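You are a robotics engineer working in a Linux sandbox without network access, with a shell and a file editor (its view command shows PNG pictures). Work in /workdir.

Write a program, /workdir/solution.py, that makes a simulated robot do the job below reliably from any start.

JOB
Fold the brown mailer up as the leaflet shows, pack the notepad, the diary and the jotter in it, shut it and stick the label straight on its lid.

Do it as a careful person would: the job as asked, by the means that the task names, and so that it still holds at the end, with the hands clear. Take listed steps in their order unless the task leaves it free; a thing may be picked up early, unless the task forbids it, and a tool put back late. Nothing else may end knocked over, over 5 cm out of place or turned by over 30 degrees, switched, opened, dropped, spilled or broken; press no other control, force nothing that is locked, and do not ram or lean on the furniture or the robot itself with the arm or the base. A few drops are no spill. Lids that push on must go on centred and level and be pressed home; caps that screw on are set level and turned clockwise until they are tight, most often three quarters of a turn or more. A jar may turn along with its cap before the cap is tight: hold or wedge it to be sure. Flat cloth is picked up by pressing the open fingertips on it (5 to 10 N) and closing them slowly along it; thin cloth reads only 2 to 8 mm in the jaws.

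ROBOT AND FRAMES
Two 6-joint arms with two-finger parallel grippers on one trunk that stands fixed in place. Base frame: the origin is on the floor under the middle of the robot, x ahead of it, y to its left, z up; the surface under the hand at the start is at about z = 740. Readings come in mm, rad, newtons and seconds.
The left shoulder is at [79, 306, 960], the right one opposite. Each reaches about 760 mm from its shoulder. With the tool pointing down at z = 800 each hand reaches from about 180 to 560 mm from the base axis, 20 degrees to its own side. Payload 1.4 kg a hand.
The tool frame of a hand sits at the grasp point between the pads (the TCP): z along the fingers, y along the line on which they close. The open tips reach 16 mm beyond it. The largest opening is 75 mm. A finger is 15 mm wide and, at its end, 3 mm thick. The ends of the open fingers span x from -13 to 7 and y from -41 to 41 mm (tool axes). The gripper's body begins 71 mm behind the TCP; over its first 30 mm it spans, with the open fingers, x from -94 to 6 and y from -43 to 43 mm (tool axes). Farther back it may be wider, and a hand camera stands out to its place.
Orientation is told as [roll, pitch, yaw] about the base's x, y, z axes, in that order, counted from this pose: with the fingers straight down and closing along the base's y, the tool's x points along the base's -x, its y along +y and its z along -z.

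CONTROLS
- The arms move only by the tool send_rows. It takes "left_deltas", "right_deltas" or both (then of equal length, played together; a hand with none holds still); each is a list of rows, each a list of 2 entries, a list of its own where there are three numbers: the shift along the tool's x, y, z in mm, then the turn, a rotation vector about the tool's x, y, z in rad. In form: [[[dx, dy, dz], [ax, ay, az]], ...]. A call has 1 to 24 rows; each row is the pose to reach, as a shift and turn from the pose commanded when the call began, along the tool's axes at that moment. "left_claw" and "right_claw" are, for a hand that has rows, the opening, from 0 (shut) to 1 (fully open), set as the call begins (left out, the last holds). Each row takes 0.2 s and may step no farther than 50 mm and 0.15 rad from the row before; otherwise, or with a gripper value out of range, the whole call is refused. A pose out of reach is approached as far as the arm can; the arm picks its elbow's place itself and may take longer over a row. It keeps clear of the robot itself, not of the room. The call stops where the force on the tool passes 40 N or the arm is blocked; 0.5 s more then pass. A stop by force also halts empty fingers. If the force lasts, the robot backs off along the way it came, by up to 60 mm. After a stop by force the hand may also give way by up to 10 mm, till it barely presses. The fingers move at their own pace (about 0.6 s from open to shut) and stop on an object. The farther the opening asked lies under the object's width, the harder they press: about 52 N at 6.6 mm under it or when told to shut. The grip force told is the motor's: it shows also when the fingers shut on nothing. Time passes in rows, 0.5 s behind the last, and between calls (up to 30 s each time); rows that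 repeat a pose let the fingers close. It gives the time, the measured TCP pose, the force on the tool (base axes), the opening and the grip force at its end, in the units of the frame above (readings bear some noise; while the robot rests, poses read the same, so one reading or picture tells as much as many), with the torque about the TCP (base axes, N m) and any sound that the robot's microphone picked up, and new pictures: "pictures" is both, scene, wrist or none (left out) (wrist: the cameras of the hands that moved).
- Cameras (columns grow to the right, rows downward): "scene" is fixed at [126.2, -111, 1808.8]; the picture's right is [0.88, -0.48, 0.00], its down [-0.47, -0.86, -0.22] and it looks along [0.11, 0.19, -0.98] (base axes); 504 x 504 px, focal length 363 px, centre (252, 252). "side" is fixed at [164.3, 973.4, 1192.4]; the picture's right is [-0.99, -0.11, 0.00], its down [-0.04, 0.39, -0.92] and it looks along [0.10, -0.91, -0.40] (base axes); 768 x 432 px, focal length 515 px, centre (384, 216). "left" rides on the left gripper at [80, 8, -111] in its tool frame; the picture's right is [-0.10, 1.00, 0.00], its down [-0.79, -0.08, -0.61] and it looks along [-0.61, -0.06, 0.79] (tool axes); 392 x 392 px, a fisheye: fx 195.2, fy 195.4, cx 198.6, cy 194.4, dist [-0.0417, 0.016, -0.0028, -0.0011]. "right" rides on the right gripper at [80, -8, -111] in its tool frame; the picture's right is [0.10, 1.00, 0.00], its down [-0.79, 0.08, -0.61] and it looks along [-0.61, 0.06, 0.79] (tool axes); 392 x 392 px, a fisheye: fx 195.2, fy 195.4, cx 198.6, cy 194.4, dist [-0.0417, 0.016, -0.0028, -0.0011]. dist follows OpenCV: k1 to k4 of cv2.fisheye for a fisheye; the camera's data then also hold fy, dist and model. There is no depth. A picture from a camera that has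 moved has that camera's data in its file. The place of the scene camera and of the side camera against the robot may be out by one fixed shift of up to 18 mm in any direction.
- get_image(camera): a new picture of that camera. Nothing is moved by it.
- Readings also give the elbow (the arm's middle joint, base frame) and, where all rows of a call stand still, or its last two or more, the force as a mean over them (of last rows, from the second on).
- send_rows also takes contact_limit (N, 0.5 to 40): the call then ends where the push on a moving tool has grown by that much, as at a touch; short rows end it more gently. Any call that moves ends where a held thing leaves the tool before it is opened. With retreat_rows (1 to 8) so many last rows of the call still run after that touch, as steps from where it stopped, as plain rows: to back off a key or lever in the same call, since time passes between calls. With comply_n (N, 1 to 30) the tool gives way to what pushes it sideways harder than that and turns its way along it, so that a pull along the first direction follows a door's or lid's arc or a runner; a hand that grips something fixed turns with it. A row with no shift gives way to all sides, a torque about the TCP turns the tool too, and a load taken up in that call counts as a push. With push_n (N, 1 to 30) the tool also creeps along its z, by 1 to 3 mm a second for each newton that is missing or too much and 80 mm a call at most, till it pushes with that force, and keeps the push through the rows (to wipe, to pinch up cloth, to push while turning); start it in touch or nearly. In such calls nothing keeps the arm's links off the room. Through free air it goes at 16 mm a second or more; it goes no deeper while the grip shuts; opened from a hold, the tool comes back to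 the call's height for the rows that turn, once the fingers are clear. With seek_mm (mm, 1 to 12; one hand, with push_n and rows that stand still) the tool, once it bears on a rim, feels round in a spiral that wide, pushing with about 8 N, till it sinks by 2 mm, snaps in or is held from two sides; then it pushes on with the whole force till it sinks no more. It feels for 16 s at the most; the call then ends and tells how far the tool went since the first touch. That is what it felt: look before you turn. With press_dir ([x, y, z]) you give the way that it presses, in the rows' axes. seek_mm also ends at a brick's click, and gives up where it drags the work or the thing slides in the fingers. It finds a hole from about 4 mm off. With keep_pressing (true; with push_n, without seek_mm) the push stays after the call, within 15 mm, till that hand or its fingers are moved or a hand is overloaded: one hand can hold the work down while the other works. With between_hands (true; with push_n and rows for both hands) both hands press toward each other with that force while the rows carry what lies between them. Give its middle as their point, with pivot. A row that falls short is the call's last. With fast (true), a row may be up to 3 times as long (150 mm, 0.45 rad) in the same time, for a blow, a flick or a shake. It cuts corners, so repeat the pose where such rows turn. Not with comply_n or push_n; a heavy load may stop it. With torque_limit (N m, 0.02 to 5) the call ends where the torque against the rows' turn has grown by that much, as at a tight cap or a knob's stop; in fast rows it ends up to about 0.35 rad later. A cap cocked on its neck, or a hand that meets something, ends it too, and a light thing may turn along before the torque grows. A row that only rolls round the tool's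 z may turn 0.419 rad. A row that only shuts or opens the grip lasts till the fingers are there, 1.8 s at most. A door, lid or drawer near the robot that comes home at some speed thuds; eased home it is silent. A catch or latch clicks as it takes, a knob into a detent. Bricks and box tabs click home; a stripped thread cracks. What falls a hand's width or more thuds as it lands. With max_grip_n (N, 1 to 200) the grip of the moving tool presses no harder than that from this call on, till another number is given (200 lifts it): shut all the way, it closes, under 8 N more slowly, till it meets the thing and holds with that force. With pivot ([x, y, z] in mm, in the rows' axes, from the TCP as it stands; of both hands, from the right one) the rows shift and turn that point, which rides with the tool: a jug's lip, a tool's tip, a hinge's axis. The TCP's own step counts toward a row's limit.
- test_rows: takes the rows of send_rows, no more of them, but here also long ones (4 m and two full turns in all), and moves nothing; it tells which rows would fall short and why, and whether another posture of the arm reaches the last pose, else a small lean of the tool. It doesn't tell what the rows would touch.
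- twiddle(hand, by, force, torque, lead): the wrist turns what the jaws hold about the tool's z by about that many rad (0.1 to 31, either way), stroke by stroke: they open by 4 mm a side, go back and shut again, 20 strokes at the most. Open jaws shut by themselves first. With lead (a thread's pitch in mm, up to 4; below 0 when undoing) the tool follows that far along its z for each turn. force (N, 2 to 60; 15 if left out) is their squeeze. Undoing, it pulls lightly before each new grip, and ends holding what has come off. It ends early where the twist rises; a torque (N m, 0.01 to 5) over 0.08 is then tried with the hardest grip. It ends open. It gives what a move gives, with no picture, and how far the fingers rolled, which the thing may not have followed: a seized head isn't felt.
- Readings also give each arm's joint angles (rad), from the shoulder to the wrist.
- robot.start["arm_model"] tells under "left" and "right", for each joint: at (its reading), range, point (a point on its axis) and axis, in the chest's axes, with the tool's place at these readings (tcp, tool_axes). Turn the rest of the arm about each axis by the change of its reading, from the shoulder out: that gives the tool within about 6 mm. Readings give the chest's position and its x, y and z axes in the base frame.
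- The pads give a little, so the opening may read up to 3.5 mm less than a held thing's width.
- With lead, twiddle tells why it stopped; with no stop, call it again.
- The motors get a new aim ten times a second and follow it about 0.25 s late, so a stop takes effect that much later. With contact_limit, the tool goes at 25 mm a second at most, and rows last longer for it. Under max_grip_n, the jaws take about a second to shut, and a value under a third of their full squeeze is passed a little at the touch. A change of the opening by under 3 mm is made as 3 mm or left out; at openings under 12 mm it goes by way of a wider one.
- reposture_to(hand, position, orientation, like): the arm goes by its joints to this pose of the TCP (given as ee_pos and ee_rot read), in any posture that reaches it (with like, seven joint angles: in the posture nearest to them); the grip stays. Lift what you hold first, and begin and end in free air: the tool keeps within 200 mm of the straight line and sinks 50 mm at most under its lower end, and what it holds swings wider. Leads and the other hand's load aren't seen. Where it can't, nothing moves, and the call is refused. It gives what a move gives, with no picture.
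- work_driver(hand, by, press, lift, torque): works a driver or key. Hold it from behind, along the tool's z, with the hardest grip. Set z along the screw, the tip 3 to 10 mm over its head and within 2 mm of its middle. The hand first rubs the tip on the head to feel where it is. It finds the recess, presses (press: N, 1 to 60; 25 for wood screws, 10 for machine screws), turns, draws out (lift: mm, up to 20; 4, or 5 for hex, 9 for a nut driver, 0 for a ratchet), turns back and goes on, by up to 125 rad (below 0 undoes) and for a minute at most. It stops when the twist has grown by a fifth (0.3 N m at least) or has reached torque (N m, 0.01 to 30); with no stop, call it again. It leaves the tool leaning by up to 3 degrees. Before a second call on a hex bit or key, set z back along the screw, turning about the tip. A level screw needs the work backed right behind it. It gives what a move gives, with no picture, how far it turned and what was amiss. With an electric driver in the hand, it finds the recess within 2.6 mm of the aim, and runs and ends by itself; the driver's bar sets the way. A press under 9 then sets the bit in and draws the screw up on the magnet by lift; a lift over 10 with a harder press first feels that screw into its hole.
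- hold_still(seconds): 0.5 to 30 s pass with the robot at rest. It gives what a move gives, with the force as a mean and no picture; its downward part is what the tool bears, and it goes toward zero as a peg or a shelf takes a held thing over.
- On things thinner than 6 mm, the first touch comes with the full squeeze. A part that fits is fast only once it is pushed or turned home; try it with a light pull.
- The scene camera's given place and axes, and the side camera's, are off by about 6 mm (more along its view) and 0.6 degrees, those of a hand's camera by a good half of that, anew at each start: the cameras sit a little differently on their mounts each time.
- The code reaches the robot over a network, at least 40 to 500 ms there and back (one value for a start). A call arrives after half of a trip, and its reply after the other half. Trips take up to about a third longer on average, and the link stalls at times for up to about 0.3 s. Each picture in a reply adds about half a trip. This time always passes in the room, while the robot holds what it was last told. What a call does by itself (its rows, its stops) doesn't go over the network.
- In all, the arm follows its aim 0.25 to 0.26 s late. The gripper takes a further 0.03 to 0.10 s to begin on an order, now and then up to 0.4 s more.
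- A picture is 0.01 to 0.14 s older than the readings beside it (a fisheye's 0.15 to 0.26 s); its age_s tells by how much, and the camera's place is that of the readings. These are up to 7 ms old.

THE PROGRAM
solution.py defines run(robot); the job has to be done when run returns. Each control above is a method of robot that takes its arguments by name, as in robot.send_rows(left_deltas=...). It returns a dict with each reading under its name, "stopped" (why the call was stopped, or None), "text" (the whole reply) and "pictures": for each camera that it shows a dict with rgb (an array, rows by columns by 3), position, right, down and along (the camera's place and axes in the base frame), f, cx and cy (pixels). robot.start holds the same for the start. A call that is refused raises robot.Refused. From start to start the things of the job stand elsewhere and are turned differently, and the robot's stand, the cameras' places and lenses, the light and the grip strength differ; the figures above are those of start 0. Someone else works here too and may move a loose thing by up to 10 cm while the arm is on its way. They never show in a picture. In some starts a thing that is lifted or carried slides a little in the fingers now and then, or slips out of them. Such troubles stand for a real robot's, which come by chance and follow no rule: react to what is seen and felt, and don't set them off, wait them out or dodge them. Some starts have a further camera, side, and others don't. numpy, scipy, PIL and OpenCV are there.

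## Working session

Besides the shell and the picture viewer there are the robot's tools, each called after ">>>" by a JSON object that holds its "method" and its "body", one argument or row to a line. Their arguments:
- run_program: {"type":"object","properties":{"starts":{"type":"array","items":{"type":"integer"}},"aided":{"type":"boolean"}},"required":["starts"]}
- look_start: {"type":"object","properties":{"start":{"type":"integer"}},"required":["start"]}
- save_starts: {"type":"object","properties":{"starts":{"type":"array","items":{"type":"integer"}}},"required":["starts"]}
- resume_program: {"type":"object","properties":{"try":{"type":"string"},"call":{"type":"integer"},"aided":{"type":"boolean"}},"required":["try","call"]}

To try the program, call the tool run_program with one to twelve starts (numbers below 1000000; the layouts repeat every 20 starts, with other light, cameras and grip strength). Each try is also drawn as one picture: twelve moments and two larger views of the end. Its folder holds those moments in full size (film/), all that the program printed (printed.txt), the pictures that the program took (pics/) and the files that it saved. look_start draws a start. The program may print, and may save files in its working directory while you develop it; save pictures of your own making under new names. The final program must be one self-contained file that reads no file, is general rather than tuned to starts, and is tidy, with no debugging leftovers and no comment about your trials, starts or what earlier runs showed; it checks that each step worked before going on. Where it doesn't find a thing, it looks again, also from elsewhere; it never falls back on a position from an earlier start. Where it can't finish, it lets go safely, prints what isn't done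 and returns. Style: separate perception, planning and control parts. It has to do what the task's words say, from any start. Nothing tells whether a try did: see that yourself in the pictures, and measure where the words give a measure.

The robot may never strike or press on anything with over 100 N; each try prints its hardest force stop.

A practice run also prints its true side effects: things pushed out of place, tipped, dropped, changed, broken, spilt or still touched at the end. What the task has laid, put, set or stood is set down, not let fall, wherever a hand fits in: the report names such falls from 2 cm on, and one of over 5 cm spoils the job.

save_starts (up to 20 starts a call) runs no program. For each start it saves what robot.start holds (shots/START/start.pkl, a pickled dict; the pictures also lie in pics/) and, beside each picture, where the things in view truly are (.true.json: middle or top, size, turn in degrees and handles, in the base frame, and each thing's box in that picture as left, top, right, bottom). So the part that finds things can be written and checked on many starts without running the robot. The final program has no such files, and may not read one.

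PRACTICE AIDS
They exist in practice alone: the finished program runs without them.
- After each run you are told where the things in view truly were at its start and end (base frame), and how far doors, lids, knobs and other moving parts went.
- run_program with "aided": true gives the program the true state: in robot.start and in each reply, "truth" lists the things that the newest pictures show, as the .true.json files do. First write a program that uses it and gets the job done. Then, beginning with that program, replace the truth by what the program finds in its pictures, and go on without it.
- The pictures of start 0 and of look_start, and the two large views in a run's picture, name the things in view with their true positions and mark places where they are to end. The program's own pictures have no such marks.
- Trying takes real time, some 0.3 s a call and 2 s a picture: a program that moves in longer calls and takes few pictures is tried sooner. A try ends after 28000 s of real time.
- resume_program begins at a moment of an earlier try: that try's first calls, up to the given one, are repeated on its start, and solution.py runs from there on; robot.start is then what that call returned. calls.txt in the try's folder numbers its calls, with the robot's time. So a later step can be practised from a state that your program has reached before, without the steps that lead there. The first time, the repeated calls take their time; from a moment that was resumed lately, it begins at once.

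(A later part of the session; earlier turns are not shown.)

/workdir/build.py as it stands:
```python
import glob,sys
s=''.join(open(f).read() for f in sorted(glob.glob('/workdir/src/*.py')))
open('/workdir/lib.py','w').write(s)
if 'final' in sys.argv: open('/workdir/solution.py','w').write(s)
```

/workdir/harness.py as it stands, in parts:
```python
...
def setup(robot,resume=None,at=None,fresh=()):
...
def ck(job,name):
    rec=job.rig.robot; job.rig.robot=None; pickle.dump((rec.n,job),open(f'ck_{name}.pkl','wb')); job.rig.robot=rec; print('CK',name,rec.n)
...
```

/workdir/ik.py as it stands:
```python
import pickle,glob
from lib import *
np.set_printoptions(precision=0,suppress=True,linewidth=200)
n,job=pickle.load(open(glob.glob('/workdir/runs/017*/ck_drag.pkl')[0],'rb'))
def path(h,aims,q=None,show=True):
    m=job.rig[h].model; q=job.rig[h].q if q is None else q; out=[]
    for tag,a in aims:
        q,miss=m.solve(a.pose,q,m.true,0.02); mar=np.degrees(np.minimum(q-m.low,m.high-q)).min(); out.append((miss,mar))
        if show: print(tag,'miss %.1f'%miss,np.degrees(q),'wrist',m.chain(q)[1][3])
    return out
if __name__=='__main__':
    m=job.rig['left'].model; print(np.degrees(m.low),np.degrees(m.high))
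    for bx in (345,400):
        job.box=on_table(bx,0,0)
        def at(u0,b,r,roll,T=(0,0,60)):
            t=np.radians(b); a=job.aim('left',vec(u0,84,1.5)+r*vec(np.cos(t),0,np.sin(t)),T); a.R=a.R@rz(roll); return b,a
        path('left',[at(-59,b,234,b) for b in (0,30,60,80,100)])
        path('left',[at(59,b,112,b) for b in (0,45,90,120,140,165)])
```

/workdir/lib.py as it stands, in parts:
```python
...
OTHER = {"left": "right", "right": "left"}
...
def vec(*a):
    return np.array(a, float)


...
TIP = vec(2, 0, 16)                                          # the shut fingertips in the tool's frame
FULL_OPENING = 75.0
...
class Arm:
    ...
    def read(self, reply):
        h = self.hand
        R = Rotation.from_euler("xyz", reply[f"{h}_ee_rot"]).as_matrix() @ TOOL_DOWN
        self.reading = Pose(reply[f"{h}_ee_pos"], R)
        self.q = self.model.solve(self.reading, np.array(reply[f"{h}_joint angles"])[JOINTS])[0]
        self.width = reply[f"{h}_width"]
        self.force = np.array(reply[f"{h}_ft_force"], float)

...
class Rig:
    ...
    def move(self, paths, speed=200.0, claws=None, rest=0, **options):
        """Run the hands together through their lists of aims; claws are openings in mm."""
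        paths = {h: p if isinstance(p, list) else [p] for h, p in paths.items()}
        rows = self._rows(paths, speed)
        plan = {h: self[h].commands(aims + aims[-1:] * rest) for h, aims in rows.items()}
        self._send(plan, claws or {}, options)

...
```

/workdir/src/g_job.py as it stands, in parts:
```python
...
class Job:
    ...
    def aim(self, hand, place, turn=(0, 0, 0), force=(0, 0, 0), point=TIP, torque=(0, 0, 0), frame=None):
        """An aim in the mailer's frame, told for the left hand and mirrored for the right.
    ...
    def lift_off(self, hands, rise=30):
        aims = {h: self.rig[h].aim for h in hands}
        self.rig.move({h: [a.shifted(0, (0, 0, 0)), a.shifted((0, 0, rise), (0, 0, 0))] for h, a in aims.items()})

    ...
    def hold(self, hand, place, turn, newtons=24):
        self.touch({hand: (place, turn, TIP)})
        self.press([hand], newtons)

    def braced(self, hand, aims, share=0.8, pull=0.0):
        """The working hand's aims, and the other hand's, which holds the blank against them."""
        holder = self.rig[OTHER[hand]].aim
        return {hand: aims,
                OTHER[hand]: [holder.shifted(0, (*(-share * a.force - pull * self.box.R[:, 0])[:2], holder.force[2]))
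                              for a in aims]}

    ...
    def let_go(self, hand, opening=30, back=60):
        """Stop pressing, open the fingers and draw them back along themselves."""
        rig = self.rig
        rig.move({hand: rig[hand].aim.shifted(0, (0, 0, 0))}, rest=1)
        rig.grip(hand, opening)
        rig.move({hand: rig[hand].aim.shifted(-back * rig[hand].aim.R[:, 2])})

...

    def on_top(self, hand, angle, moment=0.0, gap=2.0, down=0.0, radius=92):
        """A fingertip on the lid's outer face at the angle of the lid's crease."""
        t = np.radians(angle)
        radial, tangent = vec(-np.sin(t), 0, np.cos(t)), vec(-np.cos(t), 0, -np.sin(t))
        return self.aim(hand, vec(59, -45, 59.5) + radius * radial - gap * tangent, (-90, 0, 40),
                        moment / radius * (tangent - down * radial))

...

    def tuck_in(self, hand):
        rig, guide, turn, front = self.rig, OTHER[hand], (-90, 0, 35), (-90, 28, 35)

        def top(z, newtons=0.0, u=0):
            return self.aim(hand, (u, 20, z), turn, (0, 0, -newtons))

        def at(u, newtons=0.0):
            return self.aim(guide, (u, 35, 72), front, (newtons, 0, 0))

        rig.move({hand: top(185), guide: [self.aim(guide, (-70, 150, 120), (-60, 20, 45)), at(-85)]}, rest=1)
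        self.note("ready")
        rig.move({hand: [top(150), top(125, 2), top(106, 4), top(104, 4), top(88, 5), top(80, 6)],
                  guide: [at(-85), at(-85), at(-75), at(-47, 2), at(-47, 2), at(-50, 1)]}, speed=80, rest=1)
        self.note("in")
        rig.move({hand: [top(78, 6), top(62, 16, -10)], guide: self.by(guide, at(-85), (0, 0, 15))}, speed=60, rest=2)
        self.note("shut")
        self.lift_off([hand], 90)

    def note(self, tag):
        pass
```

```bash
cd /workdir; cat harness.py; cat lg; cat mont.py; cat clr.py
```

```text
import sys,pickle,glob,cv2,os,time,numpy as np
import lib
from lib import *
class Rec:
    """dev wrapper: counts calls, logs, keeps pictures with truth"""
    def __init__(s,robot,n=0,verbose=True):
        s.rb=robot; s.start=robot.start; s.Refused=robot.Refused; s.n=n; s.T={}; s.job=None; s.verbose=verbose; s.tag=''
    def _do(s,name,kw):
        if s.job is not None and name!='get_image':
            os.makedirs('ck',exist_ok=True); s.job.rig.robot=None; pickle.dump((s.n,s.job),open(f'ck/{s.n}.pkl','wb')); s.job.rig.robot=s
        r=getattr(s.rb,name)(**kw); s.n+=1; s.last=r
        for c,p in (r.get('pictures') or {}).items():
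            cv2.imwrite(f'pics/p{s.n:03d}{s.tag}_{c}.png',p['rgb'][...,::-1])
            pickle.dump(dict(pic=p,truth=r.get('truth'),box=getattr(s.job,'box',None),folds=dict(getattr(s.job,'folds',{}))),open(f'pics/p{s.n:03d}_{c}.pkl','wb'))
        if r.get('pictures'):
            for t in r.get('truth') or []: s.T[t['name']]=dict(t,n=s.n)
        if name=='send_rows':
            ex=[l for l in r['text'].split('\n') if l and not l.startswith(('time_s','left_','right_','chest','stops so far')) and 'allow a turn' not in l]
            if ex: print(f'   [{s.n}]',' | '.join(ex)[:260])
        return r
    def __getattr__(s,name): return lambda **kw:s._do(name,kw)
def setup(robot,resume=None,at=None,fresh=()):
    sys.stdout=open('log.txt','w',buffering=1); np.set_printoptions(precision=1,suppress=True,linewidth=200)
    if resume:
        f=f'ck/{resume[1]}' if isinstance(resume[1],int) else f'ck_{resume[1]}'
        n,job=pickle.load(open(glob.glob(f'/workdir/runs/{resume[0]}*/{f}.pkl')[0],'rb')); rec=Rec(robot,at or n); job.rig.robot=rec
        for h in fresh: job.rig[h].read(robot.start); job.rig[h].restart()
        off=np.linalg.norm(np.array(robot.start['left_ee_pos'])-job.rig['left'].reading.p) if 'left_ee_pos' in robot.start else -1
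        print('resumed at',n,'off',round(off,1))
    else:
        rec=Rec(robot); job=Job(rec)
    rec.job=job; LAST.append(job)
    return job,rec
def guard(f):
    import traceback
    def run(robot):
        try: f(robot)
        except Exception as e:
            tb=traceback.extract_tb(e.__traceback__); print('EXC',type(e).__name__,str(e)[:200],[(t.name,t.lineno) for t in tb][1:])
            if LAST:
                try: show(LAST[0],'at exc'); snap(LAST[0],'exc',('side','left','right'))
                except Exception as e2: print(e2)
    return run
LAST=[]
def ck(job,name):
    rec=job.rig.robot; job.rig.robot=None; pickle.dump((rec.n,job),open(f'ck_{name}.pkl','wb')); job.rig.robot=rec; print('CK',name,rec.n)
def show(job,tag='',hands=HANDS):
    o=[]
    for h in hands:
        a=job.rig[h]; B=job.box.inv(); t=B(a.tip(a.aim.point))
        o.append(f"{h[0]} {t} e{t-B(a.aim.place)} r{np.degrees(a.pose.gap(a.aim.pose)[1]):.0f} F{job.box.R.T@a.force} w{a.width:.0f}")
    print(f' [{job.rig.robot.n}] {tag}',' | '.join(o))
SH={'front wall':'front','back wall':'back','lid':'lid'}
for h in HANDS:
    for a,b in (('front ear','front ear'),('back ear','back ear'),('outer wall','outer'),('wall top','top'),('inner wall','inner'),('lid wing','wing')): SH[f'{h} {a}']=f'{h} {b}'
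def tfolds(truth): return {SH.get(t['name'][13:],'tuck' if 'now' in t else None):t['now'] for t in truth or [] if 'now' in t}
def brief(f): return ' '.join(f"{n if ' ' not in n else n[0].upper()+''.join(w[0] for w in n.split()[1:])}={a:.0f}" for n,a in sorted(f.items()) if abs(a)>.6)
def snap(job,tag,cams=('side',)):
    rec=job.rig.robot; rec.tag='_'+tag; T=[]
    for c in cams: T+=rec.get_image(camera=c).get('truth') or []
    rec.tag=''; m=[t for t in T if t['name']=='brown mailer']
    print(f'  TRUE[{rec.n}] {tag}',(m[-1]['centre'],m[-1]['yaw']+90,m[-1]['tilt']) if m else '',brief(tfolds(T)))
    if m: rec.box=on_table(*m[-1]['centre'][:2],m[-1]['yaw']+90)
    return tfolds(T)
CEN={'back':(88,0),'front':(-87.7,0),'lid':(174.2,0),'tuck':(257,0),'floor':(0,0)}
for h,s in SIDE.items():
    for n,c in (('back ear',(86.7,131)),('front ear',(-86.7,131)),('inner',(0,201.5)),('wing',(175.6,118.5)),('outer',(0,137.4)),('top',(0,169.8))): CEN[f'{h} {n}']=(c[0],s*c[1])
def tstate(T,box,folds):
    """true pose and folds from a truth list; unseen folds are fitted, starting from the given ones"""
    seen=tfolds(T); miss=[n for n in CREASES if n not in seen]; obs={}
    for t in T:
        if 'now' in t: obs[SH.get(t['name'][13:],'tuck')]=t
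        if t['name']=='brown mailer': obs['floor']=t
    def st(x): return Pose(box.p+x[:3],rot(x[3:6]*.01)@box.R),dict(seen,**{n:folds.get(n,0)+a for n,a in zip(miss,x[6:])})
    def res(x):
        B,f=st(x); P=panel_poses(f); r=[x[6:]*.01]
        for n,t in obs.items():
            r.append((B@P[n])((*CEN[n],1.5))-t['centre']-vec(0,0,.5))
            if n!='floor': r.append(50*((B@P[n]).R@vec(*PANELS[n][2],0)-t['axis']))
        return np.concatenate(r)
    return st(least_squares(res,np.zeros(6+len(miss))).x)
def see(job,tag,cams=('side','scene'),use=True):
    rec=job.rig.robot; rec.tag='_'+tag; T=[]
    for c in cams: T+=rec.get_image(camera=c).get('truth') or []
    rec.tag=''; B,f=tstate(T,job.box,job.folds); seen=tfolds(T)
    e=Rotation.from_matrix(B.R).as_euler('ZXY',degrees=True)[[0,2,1]]
    print(f'  TRUE[{rec.n}] {tag}',B.p-(0,0,740),'ypr',e,brief(seen),('| ~'+brief({n:a for n,a in f.items() if n not in seen})) if len(seen)<16 else '')
    job.folds=f; rec.B=B
    if use: job.box=on_table(*B.p[:2],B.yaw) if np.abs(e[1:]).max()<4 else job.box
    return B,f
NOTE=dict(cams=('side',),on=True)
def _note(job,tag):
    if NOTE['on']: show(job,tag); keep=dict(job.folds); job.folds=getattr(job,'tf',keep); job.tf=see(job,tag,NOTE['cams'],False)[1]; job.folds=keep
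Job.note=_note
def _locate(job,*a,**k):
    job.folds=getattr(job,'tf',job.folds); B,f=see(job,'loc',('side','scene'),False); job.tf=dict(f); v=B.R[:,1]; yaw=np.degrees(np.arctan2(-v[0],v[1]))
    u=rz(-yaw)@B.R[:,0]; job.tilt=np.degrees(np.arctan2(-u[2],u[0]))
    job.box=on_table(*(B((59,0,1.5))[:2]-rz(yaw)[:2,0]*(59+1.5*np.sin(np.radians(job.tilt)))),yaw)
    if abs(job.tilt)>4: print('     box',job.box.p[:2],round(yaw,1),'tilt',round(job.tilt,1))
Job.locate=_locate
def tab(f,h):
    a=np.radians(np.cumsum([f.get(f'{h} {n}',0) for n in ('outer','top','inner')])); l=vec(58.1,6.9,59.0)
    return f"{h[0]}tab v{108.2+l@np.cos(a):.1f} z{1.5+l@np.sin(a):.1f} "+str([round(f.get(f'{h} {n}',0),1) for n in ('outer','top','inner')])
#!/bin/bash
cat /workdir/runs/$1*/log.txt | sed -E 's/ (L|R)(be|fe|i|o|t)=[-0-9]*//g'
import sys,cv2,glob,os,numpy as np
# mont.py run cols height item[:x0,y0,x1,y1] ...   item = glob in runs/<run>*/pics (or a path); writes v/a.png
run,cols,H=sys.argv[1],int(sys.argv[2]),int(sys.argv[3]); ims=[]
if os.path.exists('/workdir/v/a.png'): os.remove('/workdir/v/a.png')
for a in sys.argv[4:]:
    f,*c=a.split(':')
    for f in sorted(glob.glob(f) if '/' in f else glob.glob(f'/workdir/runs/{run}*/pics/{f}.png')):
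        im=cv2.imread(f)
        if c: x0,y0,x1,y1=map(int,c[0].split(',')); im=im[y0:y1,x0:x1]
        im=(255*(im/255.)**.8).astype(np.uint8)
        im=cv2.resize(im,(int(im.shape[1]*H/im.shape[0]),H),interpolation=cv2.INTER_CUBIC if H>im.shape[0] else cv2.INTER_AREA)
        cv2.putText(im,f.split('/')[-1][:-4],(3,14),0,.5,(0,255,255),1); ims.append(im)
rows=[np.hstack(ims[i:i+cols]) for i in range(0,len(ims),cols)]; W=max(r.shape[1] for r in rows)
cv2.imwrite('/workdir/v/a.png',np.vstack([np.pad(r,((0,0),(0,W-r.shape[1]),(0,0))) for r in rows]))
"""offline clearance + reach check"""
from ik import job
from lib import *
np.set_printoptions(precision=0,suppress=True,linewidth=200)
OUT=[(5,16),(-9,16),(-20,0),(-40,-20),(-65,-40),(-94,-55),(-94,-71),(5,-71)]
def grid(poly,step):
    p=np.array(poly,np.float32); e=outline_samples(poly,step)[0]
    g=[(a,b) for a in np.arange(p[:,0].min(),p[:,0].max(),step*2) for b in np.arange(p[:,1].min(),p[:,1].max(),step*2) if cv2.pointPolygonTest(p,(float(a),float(b)),False)>0]
    return np.vstack([e,p]+([g] if g else []))
FG=grid(OUT,3)
def cyl(a,b,r):
    a,b=np.array(a,float),np.array(b,float); d=unit(b-a); e=unit(np.cross(d,(.3,.5,.81))); f=np.cross(d,e)
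    return np.array([a+(b-a)*s+r*(np.cos(t)*e+np.sin(t)*f) for s in np.linspace(0,1,max(2,int(np.linalg.norm(b-a)/8))) for t in np.linspace(0,6.28,20)])
def boxp(x,y,z): return np.array([(a,b,c) for a in np.linspace(*x,12) for b in np.linspace(*y,10) for c in np.linspace(*z,3)])
def parts(h,q,w):
    m=job.rig[h].model; T=m.true(q); t0,pts,ax=m.chain(q); C=T@t0.inv(); o={}
    th=np.interp(FG[:,1],(-71,-62,16),(6,25,3))
    for n,s in (('f+',1),('f-',-1)):
        P=np.vstack([np.c_[FG[:,0],s*(w/2+k*th),FG[:,1]] for k in (0,.5,1)]); o[n]=T(P[P[:,2]<4]); o['tip'+n[1]]=T(P[P[:,2]>=4])
    o['plate']=T(boxp((-94,6),(-43,43),(-88,-71))); o['motor']=T(cyl((-46,0,-88),(-46,0,-190),29))
    o['cam']=T(np.vstack([boxp((68,103),(-18+8*SIDE[h],18+8*SIDE[h]),(-136,-100)),cyl((0,0,-105),(80,0,-120),10)]))
    c=T((-46,0,-164)); a=C.R@ax[4]*SIDE[h]
    o['j5']=cyl(c,c+100*a,28); o['fore']=cyl(C(pts[3]),C(pts[2]),32)
    return o
PG={n:grid(p[3],2.5) for n,p in PANELS.items()}
from scipy.spatial import cKDTree
def world(box,folds):
    P=panel_poses(folds); return {n:cKDTree((box@P[n])(np.c_[g,np.full(len(g),1.5)])) for n,g in PG.items()}
def ab(n): return n if ' ' not in n else n[0].upper()+''.join(w[0] for w in n.split()[1:])
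Q={}
def check(tag,h,aim,w=0,folds={},lim=10,other=None,box=None):
    m=job.rig[h].model; q,miss=m.solve(aim.pose,Q.get(h,job.rig[h].q),m.true,.02)
    if miss>3:
        q2,m2=m.solve(aim.pose,job.rig[h].q,m.true,.02)
        if m2<miss: q,miss=q2,m2
    Q[h]=q; mar=np.degrees(np.minimum(q-m.low,m.high-q)); o=parts(h,q,w); W=world(box or job.box,folds); out=[]
    for n,P in o.items():
        if not n.startswith('tip'):
            d={k:t.query(P,distance_upper_bound=40)[0].min()-1.5 for k,t in W.items()}
            out+=[f'{n}/{ab(k)}:{v:.0f}' for k,v in d.items() if v<lim]
            if P[:,2].min()-740<lim-4: out.append(f'{n}/table:{P[:,2].min()-740:.0f}')
        e=np.linalg.norm(np.maximum(np.c_[P[:,0]-165,P[:,2]-860,800-P[:,2]],0),axis=1).min()
        if e<25: out.append(f'{n}/PLATE:{e:.0f}')
    if other is not None:
        d=cKDTree(np.vstack(list(other.values()))).query(np.vstack(list(o.values())))[0].min()
        if d<60: out.append(f'OTHER:{d:.0f}')
    print(tag,h[0],'MISS %.0f'%miss if miss>1 else '',f'J{mar.argmin()+1}:{mar.min():.0f}',' '.join(out))
    return o
def cmd(h,aim):
    m=job.rig[h].model; q=m.solve(aim.pose,Q.get(h,job.rig[h].q),m.true,.02)[0]; j=q+m.give(q,aim); P=m.told(j)
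    return f'      cmd cam {P((85,8*SIDE[h],-118))-(0,0,740)} tip {P(TIP)-aim.place} margin {np.degrees(np.minimum(j-m.low,m.high-j)).min():.0f}'
def env(o,h):
    P=job.box.inv()(np.vstack(list(o.values())))*(1,SIDE[h],1); P=P[P[:,2]<82]
    return f'      env v<{P[:,1].max():.0f} u {P[:,0].min():.0f}..{P[:,0].max():.0f}' if len(P) else ''
```

```bash
cd /workdir; cat src/c_vision.py src/d_scene.py; ./lg 093; cat ik.py tl.py; cat t28.py
```

```text
# =============================================================================
# Perception
# =============================================================================

class Picture:
    """A camera's picture with its lens, its given pose and its colour classes."""

    def __init__(self, name, data):
        self.name = name
        self.rgb = np.asarray(data["rgb"])
        axes = np.column_stack([data["right"], data["down"], data["along"]])
        self.pose = Pose(data["position"], Rotation.from_matrix(axes).as_matrix())
        self.focal = vec(data["f"], data.get("fy", data["f"]))
        self.centre = vec(data["cx"], data["cy"]) - 0.5
        self.dist = np.array(data["dist"], float) if data.get("model") == "fisheye" else None
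        self.smooth = cv2.GaussianBlur(self.rgb.astype(np.float32), (0, 0), 0.6) + 2.0
        red, green, blue = np.moveaxis(self.smooth, 2, 0)
        self.light = self.smooth.mean(2)
        self.warm, self.yellow = np.log(red / green), np.log(green / blue)
        self.table = (self.warm < -0.06) & (self.yellow > -0.3) & (self.light > 22)
        self.card = (self.warm > 0.09) & (self.warm + self.yellow > 0.3) & (self.yellow > 0.13) & (self.light > 25)

    def project(self, points, pose=None):
        """Pixels of base-frame points, seen from the given pose."""
        pose = pose or self.pose
        local = (np.asarray(points, float) - pose.p) @ pose.R
        if self.dist is None:
            return self.centre + self.focal * local[..., :2] / np.maximum(local[..., 2:], 1.0)
        radius = np.hypot(local[..., 0], local[..., 1]) + 1e-9
        angle = np.arctan2(radius, local[..., 2])
        return self.centre + self.focal * local[..., :2] * (self._bent(np.minimum(angle, 1.7)) / radius)[..., None]

    def _bent(self, angle):
        k, t = self.dist, angle * angle
        return angle * (1 + t * (k[0] + t * (k[1] + t * (k[2] + t * k[3]))))

    def rays(self, pixels):
        """Unit directions of pixels in the camera's own axes."""
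        xy = (np.asarray(pixels, float) - self.centre) / self.focal
        radius = np.linalg.norm(xy, axis=-1, keepdims=True) + 1e-9
        if self.dist is None:
            angle = np.arctan(radius)
        else:
            angles = np.linspace(0, 1.7, 400)
            angle = np.interp(radius, self._bent(angles), angles)
        return np.concatenate([xy / radius * np.sin(angle), np.cos(angle)], -1)

    def inside(self, pixels):
        height, width = self.light.shape
        ok = ((pixels >= 2) & (pixels <= (width - 3, height - 3))).all(-1)
        if self.dist is not None:
            ok &= np.linalg.norm(pixels - self.centre, axis=-1) < 192
        return ok

    @staticmethod
    def sample(layer, pixels):
        flat = np.asarray(pixels, np.float32).reshape(-1, 2)
        layer = layer.astype(np.float32, copy=False)
        planes = [layer] if layer.ndim == 2 else np.moveaxis(layer, 2, 0)
        values = [ndimage.map_coordinates(p, flat.T[::-1], order=1) for p in planes]
        return np.stack(values, -1).reshape(np.shape(pixels)[:-1] + layer.shape[2:])


class Shape:
    """The mailer's panels and edge samples, placed by a pose and crease angles."""

    def __init__(self, spacing=5.0):
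        self.samples = {}
        for name, (_, _, _, outline) in PANELS.items():
            points, normals = outline_samples(outline, spacing)
            rim, _ = outline_samples(outline, 12.0)
            self.samples[name] = (points, normals)

    def edges(self, pose, folds):
        """Edge points on both faces, the edge's direction there and its outward normal."""
        poses = panel_poses(folds)
        faces, along, outward = [], [], []
        for name, (points, normals) in self.samples.items():
            place = pose @ poses[name]
            zero = np.zeros((len(points), 1))
            faces.append(np.stack([place(np.hstack([points, zero + z])) for z in (0, CARD)], 1))
            along.append(np.hstack([-normals[:, 1:], normals[:, :1], zero]) @ place.R.T)
            outward.append(np.hstack([normals, zero]) @ place.R.T)
        return np.concatenate(faces), np.concatenate(along), np.concatenate(outward)

    @staticmethod
    def mask(picture, camera, pose, folds, scale=2):
        """The mailer's silhouette, drawn `scale` times finer than the picture."""
        mask = np.zeros(np.array(picture.light.shape) * scale, np.uint8)
        for name, place in panel_poses(folds).items():
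            corners = np.array(PANELS[name][3], float)
            steps = np.linspace(0, 1, 6, endpoint=False)[:, None]
            rim = (corners[:, None] + steps * (np.roll(corners, -1, 0) - corners)[:, None]).reshape(-1, 2)
            for z in (0, CARD / 2, CARD):
                pixels = picture.project((pose @ place)(np.column_stack([rim, np.full(len(rim), z)])), camera)
                pixels = np.clip((pixels + 0.5) * scale - 0.5, -4000, 4000)
                cv2.fillPoly(mask, [np.round(pixels * 8).astype(np.int32)], 1, shift=3)
        return mask


SHAPE = Shape()


def silhouette(picture, camera, pose, folds):
    """Edge samples on the mailer's outline: (index, face), pixel, outward normal in the picture."""
    faces, along, _ = SHAPE.edges(pose, folds)
    pixels = picture.project(faces, camera)
    tangent = picture.project(faces[:, 0] + along, camera) - pixels[:, 0]
    tangent /= np.linalg.norm(tangent, axis=1, keepdims=True) + 1e-9
    normal = tangent[:, ::-1] * (1, -1)
    mask = SHAPE.mask(picture, camera, pose, folds)
    found = []
    for sign in (1, -1):
        face = (sign * np.einsum("nfk,nk->nf", pixels, normal)).argmax(1)
        pixel = pixels[np.arange(len(face)), face]
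        ok = picture.inside(pixel)
        for reach in (1.5, 3.0):
            probe = np.round((pixel + sign * reach * normal + 0.5) * 2 - 0.5).astype(int)
            probe = np.clip(probe, 0, np.array(mask.shape[::-1]) - 1)
            ok &= mask[probe[:, 1], probe[:, 0]] == 0
        found.append((np.flatnonzero(ok), face[ok], pixel[ok], sign * normal[ok]))
    return [np.concatenate(part) for part in zip(*found)]


def card_edges(picture, pixels, normals, reach):
    """How far along each normal the nearest step from card to table lies (nan: none)."""
    steps = np.arange(-reach - 3, reach + 3.01, 0.5)
    line = pixels[:, None] + steps[:, None] * normals[:, None]
    seen = picture.inside(line)
    card = (picture.sample(picture.card, line) > 0.5) & seen
    table = (picture.sample(picture.table, line) > 0.5) & seen
    colour = picture.sample(picture.smooth, line)
    level = colour[..., 0] - colour[..., 1] - 0.04 * colour[..., 1]
    k = np.arange(6, len(steps) - 6)
    middle = (level[:, k - 4] + level[:, k + 5]) / 2
    crossing = (level[:, k] >= middle) & (level[:, k + 1] < middle) & card[:, k - 5] & table[:, k + 6]
    offset = steps[k] + 0.5 * (level[:, k] - middle) / np.maximum(level[:, k] - level[:, k + 1], 1e-6)
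    offset = np.where(crossing, offset, np.inf)
    best = offset[np.arange(len(offset)), np.abs(offset).argmin(1)]
    return np.where(np.isfinite(best), best, np.nan)


def fit_edges(pictures, state, sigmas, reaches, start=None):
    """Fit parameters so that the mailer's drawn outline lies on its edges in the pictures.

    state(x) gives (camera poses, the mailer's pose, crease angles); the prior on x is zero
    with these sigmas.  Returns x, its covariance and the share of the outline that was matched.
    """
    sigmas = np.asarray(sigmas, float)
    x = np.zeros(len(sigmas)) if start is None else np.array(start, float)
    for reach in reaches:
        cameras, pose, folds = state(x)
        matches, drawn = [], 0
        for picture, camera in zip(pictures, cameras):
            index, face, pixel, normal = silhouette(picture, camera, pose, folds)
            offset = card_edges(picture, pixel, normal, reach) if len(index) else np.zeros(0)
            ok = np.isfinite(offset)
            matches.append((index[ok], face[ok], pixel[ok] + offset[ok, None] * normal[ok], normal[ok]))
            drawn += len(index)

        def residuals(y):
            cams, place, angles = state(y)
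            faces = SHAPE.edges(place, angles)[0]
            return np.concatenate([np.einsum("nk,nk->n", p.project(faces[i, f], c) - target, n)
                                   for p, c, (i, f, target, n) in zip(pictures, cams, matches)])

        r = residuals(x)
        nudges = np.diag(sigmas * 1e-3)
        J = np.column_stack([(residuals(x + d) - r) * 1e3 for d in nudges])
        step, scale = np.zeros(len(x)), max(0.6, reach / 4)
        for _ in range(8):
            weight = 0.5 / scale ** 2 / (1 + ((r + J @ step) / scale) ** 2) ** 2
            H = J.T @ (J * weight[:, None]) + np.eye(len(x))
            step = -np.linalg.solve(H, J.T @ (weight * r) + x / sigmas)
        x = x + step * sigmas
    matched = np.sum(np.abs(r + J @ step) < 1.2)
    return x, np.linalg.inv(H) * np.outer(sigmas, sigmas), matched, drawn


def table_grid(step, x_range=(100, 860), y_range=(-660, 700), z=TABLE_Z):
    xs, ys = np.arange(*x_range, step), np.arange(*y_range, step)
    X, Y = np.meshgrid(xs, ys, indexing="ij")
    return np.stack([X, Y, np.full(X.shape, z)], -1).astype(float)


def from_above(picture, layer, grid, camera=None):
    """A layer of a picture as it lies on a level grid; zero where the picture shows nothing."""
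    pixels = picture.project(grid, camera)
    return picture.sample(layer, pixels) * picture.inside(pixels)


def find_blank(pictures):
    """The flat blank's rough pose: where its outline best covers card and is ringed by table."""
    step, half = 4.0, 80
    grid = table_grid(step, (-150, 900), (-700, 700))
    evidence = sum(from_above(p, p.card.astype(np.float32) - p.table, grid) for p in pictures).astype(np.float32)
    best = (-np.inf, None)
    for yaw in np.arange(-60, 60.1, 2.0):
        stencil = np.zeros((2 * half + 1,) * 2, np.uint8)
        for _, _, _, outline in PANELS.values():
            cells = np.array(outline) @ rz(yaw)[:2, :2].T / step + half
            cv2.fillPoly(stencil, [np.round(cells[:, ::-1] * 8).astype(np.int32)], 1, shift=3)
        ringed = 2.0 * stencil - cv2.dilate(stencil, np.ones((13, 13), np.uint8))
        score = cv2.matchTemplate(evidence, ringed.astype(np.float32), cv2.TM_CCORR) / stencil.sum()
        i, j = np.unravel_index(score.argmax(), score.shape)
        if score[i, j] > best[0]:
            best = (score[i, j], on_table(*grid[i + half, j + half, :2], yaw))
    return best[1] if best[0] > 0.4 else None


def locate_camera(picture, camera, mailer):
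    """A camera's pose in the flat blank's frame, with its covariance; None if too little is seen."""
    def state(x):
        return [Pose(camera.p + x[:3], rot(np.radians(x[3:])) @ camera.R)], mailer, {}

    x, covariance, matched, drawn = fit_edges([picture], state, [15] * 3 + [4] * 3, [24, 16, 10, 6, 3, 2, 2])
    if matched < max(90, 0.4 * drawn):
        return None
    return mailer.inv() @ state(x)[0][0], covariance + np.diag([0.15] * 3 + [0.004] * 3)


class Calibration:
    """Finds the arms' errors, the fixed cameras' poses and the blank's pose from views of the flat blank."""

    FIXED_SIGMA = vec(11, 11, 12, 0.6, 0.6, 0.6)

    def __init__(self, models, mailer):
        self.models, self.mailer = models, mailer
        self.views, self.fixed = [], {}

    def joints(self, picture):
        """The joint readings at which a hand camera's picture was taken."""
        model = self.models[picture.name]
        return model.solve(picture.pose @ model.mount.inv(), model.at)[0]

    def camera(self, picture):
        if picture.name in self.models:
            return self.models[picture.name].camera(self.joints(picture))
        return self.fixed.get(picture.name, picture.pose)

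    def add(self, picture):
        found = locate_camera(picture, self.camera(picture), self.mailer)
        if found:
            q = self.joints(picture) if picture.name in self.models else None
            torque = None if q is None else self.models[picture.name].gravity_torque(q)
            self.views.append((picture.name, picture.pose, q, torque, found[0], np.linalg.cholesky(found[1])))
            self._solve()
        return found is not None

    def _solve(self):
        count = len(ArmModel.ERROR_MEAN)

        def errors(x, hand):
            first = 3 + count * HANDS.index(hand)
            return ArmModel.ERROR_MEAN + ArmModel.ERROR_SIGMA * x[first:first + count]

        def residuals(x):
            mailer, out = on_table(*x[:3]), [x[3:]]
            for name, given, q, torque, local, root in self.views:
                seen = mailer @ local
                expected = given if q is None else self.models[name].camera(q, errors(x, name), torque)
                miss = np.r_[expected.p - seen.p, np.degrees(rotvec(expected.R @ seen.R.T))]
                miss = miss / self.FIXED_SIGMA if q is None else np.linalg.solve(root, miss)
                out.append(miss / (1 + miss @ miss / 25) ** 0.25)
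            return np.concatenate(out)

        x = np.r_[self.mailer.p[:2], self.mailer.yaw, np.concatenate(
            [(self.models[h].errors - ArmModel.ERROR_MEAN) / ArmModel.ERROR_SIGMA for h in HANDS])]
        x = least_squares(residuals, x, method="lm", xtol=1e-4, ftol=1e-4).x
        self.mailer = on_table(*x[:3])
        for hand in HANDS:
            self.models[hand].errors = errors(x, hand)
        self.fixed = {name: self.mailer @ local for name, _, q, _, local, _ in self.views if q is None}
resumed at 264 off 0.2
 [267] half l [ 13.3 100.8  60.5] e[ 0.2  0.3 -4.3] r1 F[ 4.   0.1 12.7] w0 | r [ -7.6  43.5 107.5] e[10.3 -1.5 -2.5] r2 F[5.2 2.3 1.8] w0
  TRUE[268] half [353.6  -2.3   0.6] ypr [-0.8 -0.1  0. ] back=91 front=90 Lw=102 lid=56 Rw=103 tuck=87 | ~Lbe=90
  TRUE[274] loc [353.6  -2.4   0.5] ypr [-0.7 -0.1 -0. ] back=91 front=90 Lw=102 lid=28 Rw=103 tuck=87 | ~Lbe=90
CK set 274
 [275] ready l [-86.2  36.3  70. ] e[-1.2  1.3 -2. ] r0 F[-0.9  4.4  1.7] w0 | r [ -0.8 -19.7 183.9] e[-0.8  0.3 -1.1] r0 F[3.5 2.4 0.2] w0
  TRUE[276] ready [353.6  -2.4   0.4] ypr [-0.7 -0.1  0. ] front=90 Lw=102 lid=28 Rw=103 tuck=87 | ~back=91
 [277] in l [-45.5  37.2  73.9] e[4.5 2.2 1.9] r1 F[ 1.4 -1.  -4.8] w0 | r [-12.5 -33.4  61.5] e[-12.5 -13.4 -18.5] r4 F[-1.4 -2.2  2. ] w0
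  TRUE[278] in [402.3  -2.2   0.4] ypr [ 5.2 -0.   0. ] front=90 Lw=102 lid=32 Rw=103 tuck=96 | ~back=91
 [279] shut l [-85.1  35.6  87.6] e[-0.1  0.6  0.6] r0 F[ 2.7 -2.1 -2.5] w0 | r [-44.  -59.6  16.8] e[-34.  -39.6 -45.2] r12 F[1.5 0.  2. ] w0
  TRUE[280] shut [405.1  -3.6   0.2] ypr [ 5.8 -0.  -0.1] front=90 Lw=102 Rw=103 tuck=88 | ~back=91 lid=27
  TRUE[283] loc [407.5  -3.8   0.4] ypr [ 6.8 -0.1  0. ] front=90 Lw=102 lid=24 Rw=103 tuck=87 | ~back=91
CK shut 283
  TRUE[286] loc [407.5  -3.8   0.4] ypr [ 6.8 -0.1  0. ] front=90 Lw=102 lid=24 Rw=103 tuck=87 | ~back=91
import pickle,glob
from lib import *
np.set_printoptions(precision=0,suppress=True,linewidth=200)
n,job=pickle.load(open(glob.glob('/workdir/runs/017*/ck_drag.pkl')[0],'rb'))
def path(h,aims,q=None,show=True):
    m=job.rig[h].model; q=job.rig[h].q if q is None else q; out=[]
    for tag,a in aims:
        q,miss=m.solve(a.pose,q,m.true,0.02); mar=np.degrees(np.minimum(q-m.low,m.high-q)).min(); out.append((miss,mar))
        if show: print(tag,'miss %.1f'%miss,np.degrees(q),'wrist',m.chain(q)[1][3])
    return out
if __name__=='__main__':
    m=job.rig['left'].model; print(np.degrees(m.low),np.degrees(m.high))
    for bx in (345,400):
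        job.box=on_table(bx,0,0)
        def at(u0,b,r,roll,T=(0,0,60)):
            t=np.radians(b); a=job.aim('left',vec(u0,84,1.5)+r*vec(np.cos(t),0,np.sin(t)),T); a.R=a.R@rz(roll); return b,a
        path('left',[at(-59,b,234,b) for b in (0,30,60,80,100)])
        path('left',[at(59,b,112,b) for b in (0,45,90,120,140,165)])
import json,glob,pickle,numpy as np,cv2
def truth(s):
    T={}
    for f in glob.glob(f'/workdir/shots/{s}/pics/*.true.json'):
        for t in json.load(open(f))['things']: T[t['name']]=t
    return T
def start(s): return pickle.load(open(f'/workdir/shots/{s}/start.pkl','rb'))
def proj(c,P):
    P=np.asarray(P,float)-np.array(c['position'])
    x,y,z=P@np.array(c['right']),P@np.array(c['down']),P@np.array(c['along'])
    if c.get('model')=='fisheye':
        r=np.hypot(x,y)+1e-9; th=np.arctan2(r,z); k=c['dist']; t2=th*th
        d=th*(1+t2*(k[0]+t2*(k[1]+t2*(k[2]+t2*k[3]))))
        return np.stack([c['cx']+c['f']*d*x/r,c['cy']+c['fy']*d*y/r],-1)
    return np.stack([c['cx']+c['f']*x/z,c['cy']+c['f']*y/z],-1)
def rect(c,ctr,a,ur,vr,z,k=2):
    u=np.arange(ur[1],ur[0],-1/k); v=np.arange(vr[1],vr[0],-1/k)
    V,U=np.meshgrid(v,u)
    P=np.stack([ctr[0]+U*np.cos(a)-V*np.sin(a),ctr[1]+U*np.sin(a)+V*np.cos(a),0*U+z],-1)
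    p=proj(c,P).astype(np.float32)
    return cv2.remap(c['rgb'],p[...,0]-.5,p[...,1]-.5,cv2.INTER_CUBIC)
def save(n,im): cv2.imwrite('/workdir/v/'+n+'.png',im[...,::-1])
def mpose(T):
    import lib
    m=T['brown mailer']; a=m['yaw']+90
    P=lib.panel_poses({}); 
    H={'left inner wall':(0,222.4),'right inner wall':(0,-222.4),'left front ear':(-82.7,152),'right front ear':(-82.7,-152),'left back ear':(82.7,152),'right back ear':(82.7,-152)}
    A=[(0,0)]; B=[m['centre'][:2]]
    for n,h in H.items():
        if 'brown mailer '+n in T: A.append(h); B.append(T['brown mailer '+n]['handles'][0][:2])
    A=np.array(A,float);B=np.array(B,float)
    if len(A)>2:
        a0=A-A.mean(0); b0=B-B.mean(0); a=np.degrees(np.arctan2((a0[:,0]*b0[:,1]-a0[:,1]*b0[:,0]).sum(),(a0*b0).sum()))
    c=B.mean(0)-lib.rz(a)[:2,:2]@A.mean(0)
    return lib.on_table(*c,a)
def overlay(pic,cam,pose,folds,k=2,all=False):
    import lib
    im=cv2.resize(pic.rgb,None,fx=k,fy=k,interpolation=cv2.INTER_CUBIC)
    px=pic.project(lib.SHAPE.edges(pose,folds)[0][:,1],cam) if all else lib.silhouette(pic,cam,pose,folds)[2]
    for p in px:
        if np.abs(p).max()<3000: cv2.circle(im,tuple(np.round((p+.5)*k-.5).astype(int).tolist()),1,(255,0,255),-1)
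    return im
from clr import *
L,R='left','right'
F={'front':89,'back':89}
for h in HANDS: F.update({f'{h} front ear':90,f'{h} back ear':90,f'{h} outer':90,f'{h} top':83,f'{h} inner':97})
hinge=Pose((59,0,173.5))
for bx in ((360,0,0),(360,70,0),(390,0,0)):
  job.box=on_table(*bx)
  o=check('hold',L,job.at_lid_edge(L,58,78,z=115,tilt=71),3,F,lim=-5)
  for tilt in (45,30,15):
    print(bx,tilt)
    for a in (0,30,60,80,95,110):
        fr=job.box@hinge@Pose(R=ry(-a))@hinge.inv()
        check(f'   {a}',R,job.aim(R,(59,5,192),(-90,0,tilt),frame=fr),3,dict(F,tuck=a),other=o,lim=-5)
```

```bash
cd /workdir
python3 - <<'E'
import re
s=open('src/g_job.py').read()
a=s.index('    def tuck_in'); b=s.index('    def note(')
s=s[:a]+'''    def tuck_in(self, hand):
        rig, guide, front = self.rig, OTHER[hand], (-90, 28, 35)

        def top(angle, moment=0.0, gap=2.0, down=0.6):
            return self.on_top(hand, angle, moment, gap, down, 80)

        def at(u, z, newtons=0.0):
            return self.aim(guide, (u, 35, z), front, (newtons, 0, 0))

        rig.move({hand: top(self.folds["lid"], gap=22), guide: [self.aim(guide, (-70, 150, 120), (-60, 20, 45)), at(-85, 60), at(-66, 50)]}, rest=1)
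        self.note("ready")
        rig.move({hand: [top(self.folds["lid"], gap=6), top(40, 150), top(56, 280)], guide: [at(-65, 50), at(-64, 50), at(-64, 50, 1)]}, speed=80, rest=1)
        self.note("blocked")
        rig.move({hand: [top(56, 280)] * 3 + [top(57, 280), top(72, 330, down=0.3)],
                  guide: [at(-78, 62), at(-76, 88), at(-58, 84, 2), at(-45, 80, 3), at(-47, 76, 2)]}, speed=100, rest=1)
        self.note("in")
        rig.move({hand: [top(74, 330, down=0.2), top(90, 500, down=0), top(90, 1400, down=0)], guide: at(-85, 90)}, speed=60, rest=2)
        self.note("shut")
        self.lift_off([hand], 90)

'''+s[b:]
open('src/g_job.py','w').write(s)
E
python3 build.py; cat > solution.py <<'E'
import sys
sys.path.insert(0,'/workdir')
from harness import *
@guard
def run(robot):
    job,rec=setup(robot,('093','set')); rig=job.rig
    A=job.aim; here=job.here; L,R='left','right'
    job.tuck_in(R); job.locate(); ck(job,'shut'); rec.hold_still(seconds=10); job.locate()
E
```

```text
(no output)
```

>>> {"method": "resume_program", "body": {
  "try": "runs/093_start15",
  "call": 274,
  "aided": true
}}

```text
start 15: the program ran to its end; ended at 454 s after 14 calls; force stops 0; side effects: order box flap is still touched; picture: runs/094_start15/film.png
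truly, at the start (base frame, mm): brown mailer middle [322.0, -11.0, 741.0], turned -82.0 degrees; notepad middle [342.0, 322.0, 748.0], turned -13.0 degrees; brown mailer inside top [326.0, -10.0, 743.0], turned -82.0 degrees; diary middle [472.0, 390.0, 748.0], turned 6.0 degrees; jotter middle [472.0, 270.0, 748.0], turned -127.0 degrees; label middle [506.0, -268.0, 815.0], turned -88.0 degrees; brown mailer front wall middle [235.0, -23.0, 741.0], turned to 0.0 degrees (shut 90.0, open 0.0); brown mailer left inner wall middle [295.0, 189.0, 741.0], turned to 0.0 degrees (shut 90.0, open 0.0); brown mailer right front ear middle [254.0, -153.0, 741.0], turned to -0.0 degrees (shut 90.0, open 0.0); brown mailer right outer wall middle [341.0, -147.0, 741.0], turned to 0.0 degrees (shut 90.0, open 0.0); brown mailer left wall top middle [299.0, 157.0, 741.0], turned to 0.0 degrees (shut 90.0, open 0.0); brown mailer left back ear middle [390.0, 131.0, 741.0], turned to 0.0 degrees (shut 90.0, open 0.0); brown mailer left front ear middle [219.0, 107.0, 741.0], turned to -0.0 degrees (shut 90.0, open 0.0); brown mailer back wall middle [410.0, 1.0, 741.0], turned to -0.0 degrees (shut 90.0, open 0.0); brown mailer left outer wall middle [304.0, 125.0, 741.0], turned to 0.0 degrees (shut 90.0, open 0.0); brown mailer right wall top middle [345.0, -179.0, 741.0], turned to 0.0 degrees (shut 90.0, open 0.0)
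truly, at the end (base frame, mm): brown mailer middle [283.0, -5.0, 741.0], turned -96.0 degrees; notepad middle [335.0, 333.0, 748.0], turned -8.0 degrees; brown mailer inside top [287.0, -6.0, 743.0], turned -96.0 degrees; diary middle [472.0, 390.0, 748.0], turned 6.0 degrees; jotter middle [513.0, 286.0, 748.0], turned -119.0 degrees; label middle [510.0, -257.0, 815.0], turned -104.0 degrees; brown mailer tuck flap middle [266.0, -3.0, 890.0], turned to 89.4 degrees (shut 90.0, open 0.0); brown mailer lid middle [315.0, -9.0, 851.0], turned to 26.7 degrees (shut 90.0, open 0.0); brown mailer left lid wing middle [306.0, 86.0, 842.0], turned to 101.8 degrees (shut 90.0, open 0.0); brown mailer left wall top middle [295.0, 99.0, 800.0], turned to 85.9 degrees (shut 90.0, open 0.0); brown mailer front wall middle [224.0, 1.0, 770.0], turned to 90.0 degrees (shut 90.0, open 0.0); brown mailer left inner wall middle [294.0, 96.0, 771.0], turned to 93.3 degrees (shut 90.0, open 0.0); brown mailer left outer wall middle [295.0, 103.0, 771.0], turned to 89.5 degrees (shut 90.0, open 0.0); brown mailer back wall middle [341.0, -12.0, 771.0], turned to 90.7 degrees (shut 90.0, open 0.0); brown mailer right lid wing middle [286.0, -98.0, 842.0], turned to 103.0 degrees (shut 90.0, open 0.0); brown mailer right wall top middle [272.0, -110.0, 800.0], turned to 83.1 degrees (shut 90.0, open 0.0)
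truly, parts that move: brown mailer front wall turns from 90 (shut) to 0 (open) degrees: 0 at the start, 0 to 90 on the way, 90 at the end; brown mailer left inner wall turns from 90 (shut) to 0 (open) degrees: 0 at the start, 0 to 94.1 on the way, 93.3 at the end; brown mailer right front ear turns from 90 (shut) to 0 (open) degrees: -0 at the start, -0 to -0 on the way, -0 at the end; brown mailer right outer wall turns from 90 (shut) to 0 (open) degrees: 0 at the start, 0 to 89.6 on the way, 89.6 at the end; brown mailer left wall top turns from 90 (shut) to 0 (open) degrees: 0 at the start, 0 to 86.9 on the way, 85.9 at the end; brown mailer left back ear turns from 90 (shut) to 0 (open) degrees: 0 at the start, 0 to 90 on the way, 89.5 at the end; brown mailer left front ear turns from 90 (shut) to 0 (open) degrees: -0 at the start, -0 to -0 on the way, -0 at the end; brown mailer back wall turns from 90 (shut) to 0 (open) degrees: -0 at the start, -0 to 91.3 on the way, 90.7 at the end
```

```bash
cd /workdir; ./lg 094; python3 mont.py 094 3 330 'p*_side:180,30,600,400'
```

```text
resumed at 274 off 0.5
 [275] ready l [-67.2  36.5  47.7] e[-1.2  1.5 -2.3] r0 F[-2.2  2.8  1.8] w0 | r [ 41.2  44.  138.8] e[-0.4 -1.  -1.8] r0 F[-0.5 -0.3  1.9] w0
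  TRUE[276] ready [353.6  -2.4   0.5] ypr [-0.7 -0.1  0. ] back=91 front=90 Lw=102 lid=28 Rw=103 tuck=87 | ~Lbe=90
 [277] blocked l [-65.2  35.8  47.5] e[-1.2  0.8 -2.5] r1 F[-3.8  2.   0.2] w0 | r [ -1.3  42.9 102.2] e[ 4.9 -2.1 -3.7] r1 F[4.8 2.6 2.9] w0
  TRUE[278] blocked [344.3  -1.9   0.5] ypr [ 1.3 -0.  -0. ] back=91 front=90 Lw=102 lid=52 Rw=103 tuck=87 | ~Lbe=90
 [279] in l [-51.   39.4  70. ] e[-4.   4.4 -6. ] r1 F[-1.5 -0.   1.6] w0 | r [ 7.1 48.8 95.2] e[23.6  3.8  9.1] r5 F[3.3 0.6 5.4] w0
  TRUE[280] in [336.   -1.1   0.4] ypr [ 3.1 -0.2  0. ] back=91 front=90 Lw=102 lid=45 Rw=103 tuck=116 | ~Lbe=90
 [281] shut l [-91.1  37.8  85.4] e[-6.1  2.8 -4.6] r1 F[ 1.4 -2.5 -1.7] w0 | r [-0.6 41.7 56.7] e[20.4 -3.3 -4.8] r5 F[ 3.6 -0.6 15.5] w0
  TRUE[282] shut [288.8  -4.1   0.3] ypr [-1.8 -0.2 -0. ] back=91 front=90 Lw=102 lid=34 Rw=103 tuck=109 | ~Lbe=90
  TRUE[285] loc [283.   -5.    0.5] ypr [-6.3 -0.  -0. ] back=91 front=90 Lw=102 lid=27 Rw=103 tuck=92 | ~Lbe=90
CK shut 285
  TRUE[288] loc [283.1  -5.2   0.6] ypr [-6.3 -0.  -0. ] back=91 front=90 Lw=102 lid=27 Rw=103 tuck=89 | ~Lbe=90
```

View /workdir/v/a.png

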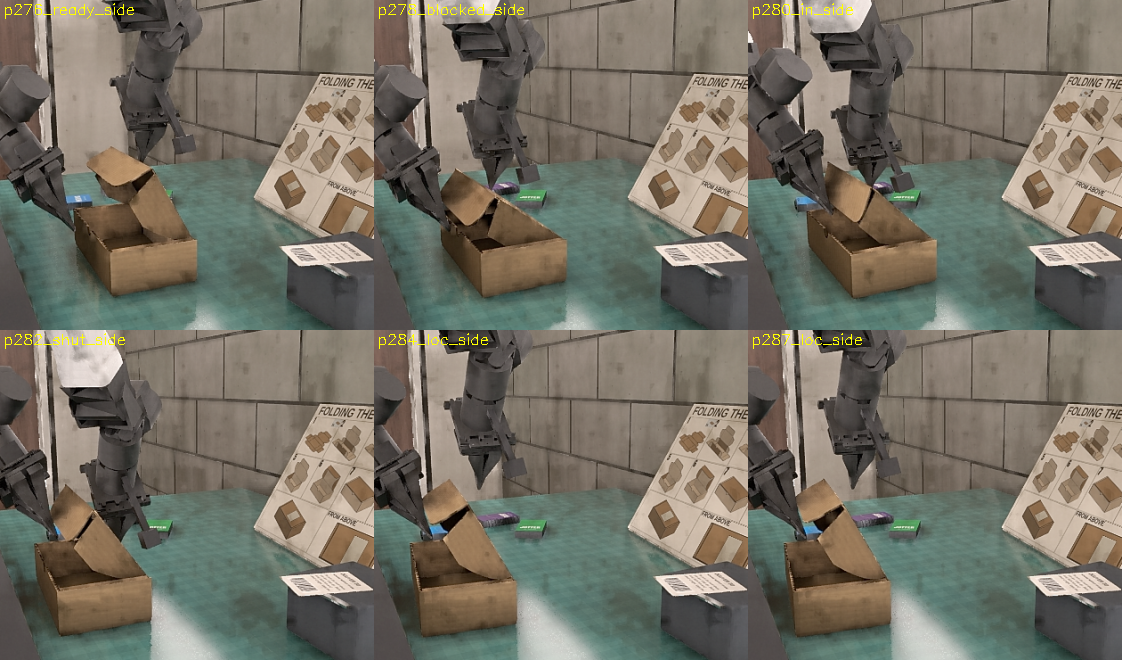

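```bash
cd /workdir; python3 - <<'E'
import re
s=open('src/g_job.py').read()
a=s.index('    def on_top('); b=s.index('    def note(')
s=s[:a]+'''    def hold_rim(self, hand):
        self.rig.move({hand: [self.aim(hand, (10, 170, 130), (0, 0, 60)), self.aim(hand, (15, 103, 90), (0, 0, 64))]},
                      claws={hand: 0})
        self.hold(hand, (15, 102, 64), (0, 0, 64), 18)

    def shut_lid(self, hand):
        """The fork's rear finger swings the lid down while its front finger steers the tuck flap in."""
        rig, turn = self.rig, (-90, 0, 25)

        def at(u, z, opening, force=(0, 0, 0)):
            return self.aim(hand, (u, 10, z), turn, force, TIP - (0, opening / 2, 0))

        def on(angle, radius, moment, gap=2.0):
            t = np.radians(angle)
            radial, tangent = vec(-np.sin(t), 0, np.cos(t)), vec(-np.cos(t), 0, -np.sin(t))
            u, _, z = vec(59, 0, 59.5) + radius * radial - gap * tangent
            return at(u, z, FULL_OPENING, moment / radius * tangent)

        rig.move({hand: [self.aim(hand, (40, 150, 230), (-90, 0, 40)), at(72, 200, FULL_OPENING)]}, claws={hand: FULL_OPENING})
        rig.move({hand: on(0, 92, 0, 12)}, speed=120)
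        rig.move(self.braced(hand, [on(*step) for step in ((3, 92, 150, 6), (15, 88, 280, 3), (30, 82, 300), (48, 68, 300))]),
                 speed=80, rest=1)
        self.note("half")
        rig.move(self.braced(hand, [at(12, 103, 54, (3, 0, -4))]), claws={hand: 54}, rest=2)
        self.note("steered")
        rig.move(self.braced(hand, [at(13, 93, 54, (4, 0, -6)), at(7, 78, 54, (4, 0, -6))]), speed=50, rest=1)
        self.note("in")
        rig.move(self.braced(hand, [at(0, 78, FULL_OPENING, (-1, 0, -6))]), claws={hand: FULL_OPENING}, rest=1)
        self.note("opened")
        rig.move(self.braced(hand, [at(-5, 61, FULL_OPENING, (0, 0, -8)), at(-5, 61, FULL_OPENING, (0, 0, -20))]), speed=50, rest=1)
        self.note("shut")
        self.lift_off([hand], 90)

'''+s[b:]
open('src/g_job.py','w').write(s)
E
python3 build.py; cat > solution.py <<'E'
import sys
sys.path.insert(0,'/workdir')
from harness import *
@guard
def run(robot):
    job,rec=setup(robot,('092',264)); rig=job.rig
    A=job.aim; here=job.here; L,R='left','right'
    job.shut_lid(R); job.let_go(L,0,60); job.locate(); ck(job,'shut'); rec.hold_still(seconds=10); job.locate()
E
```

```text
(no output)
```

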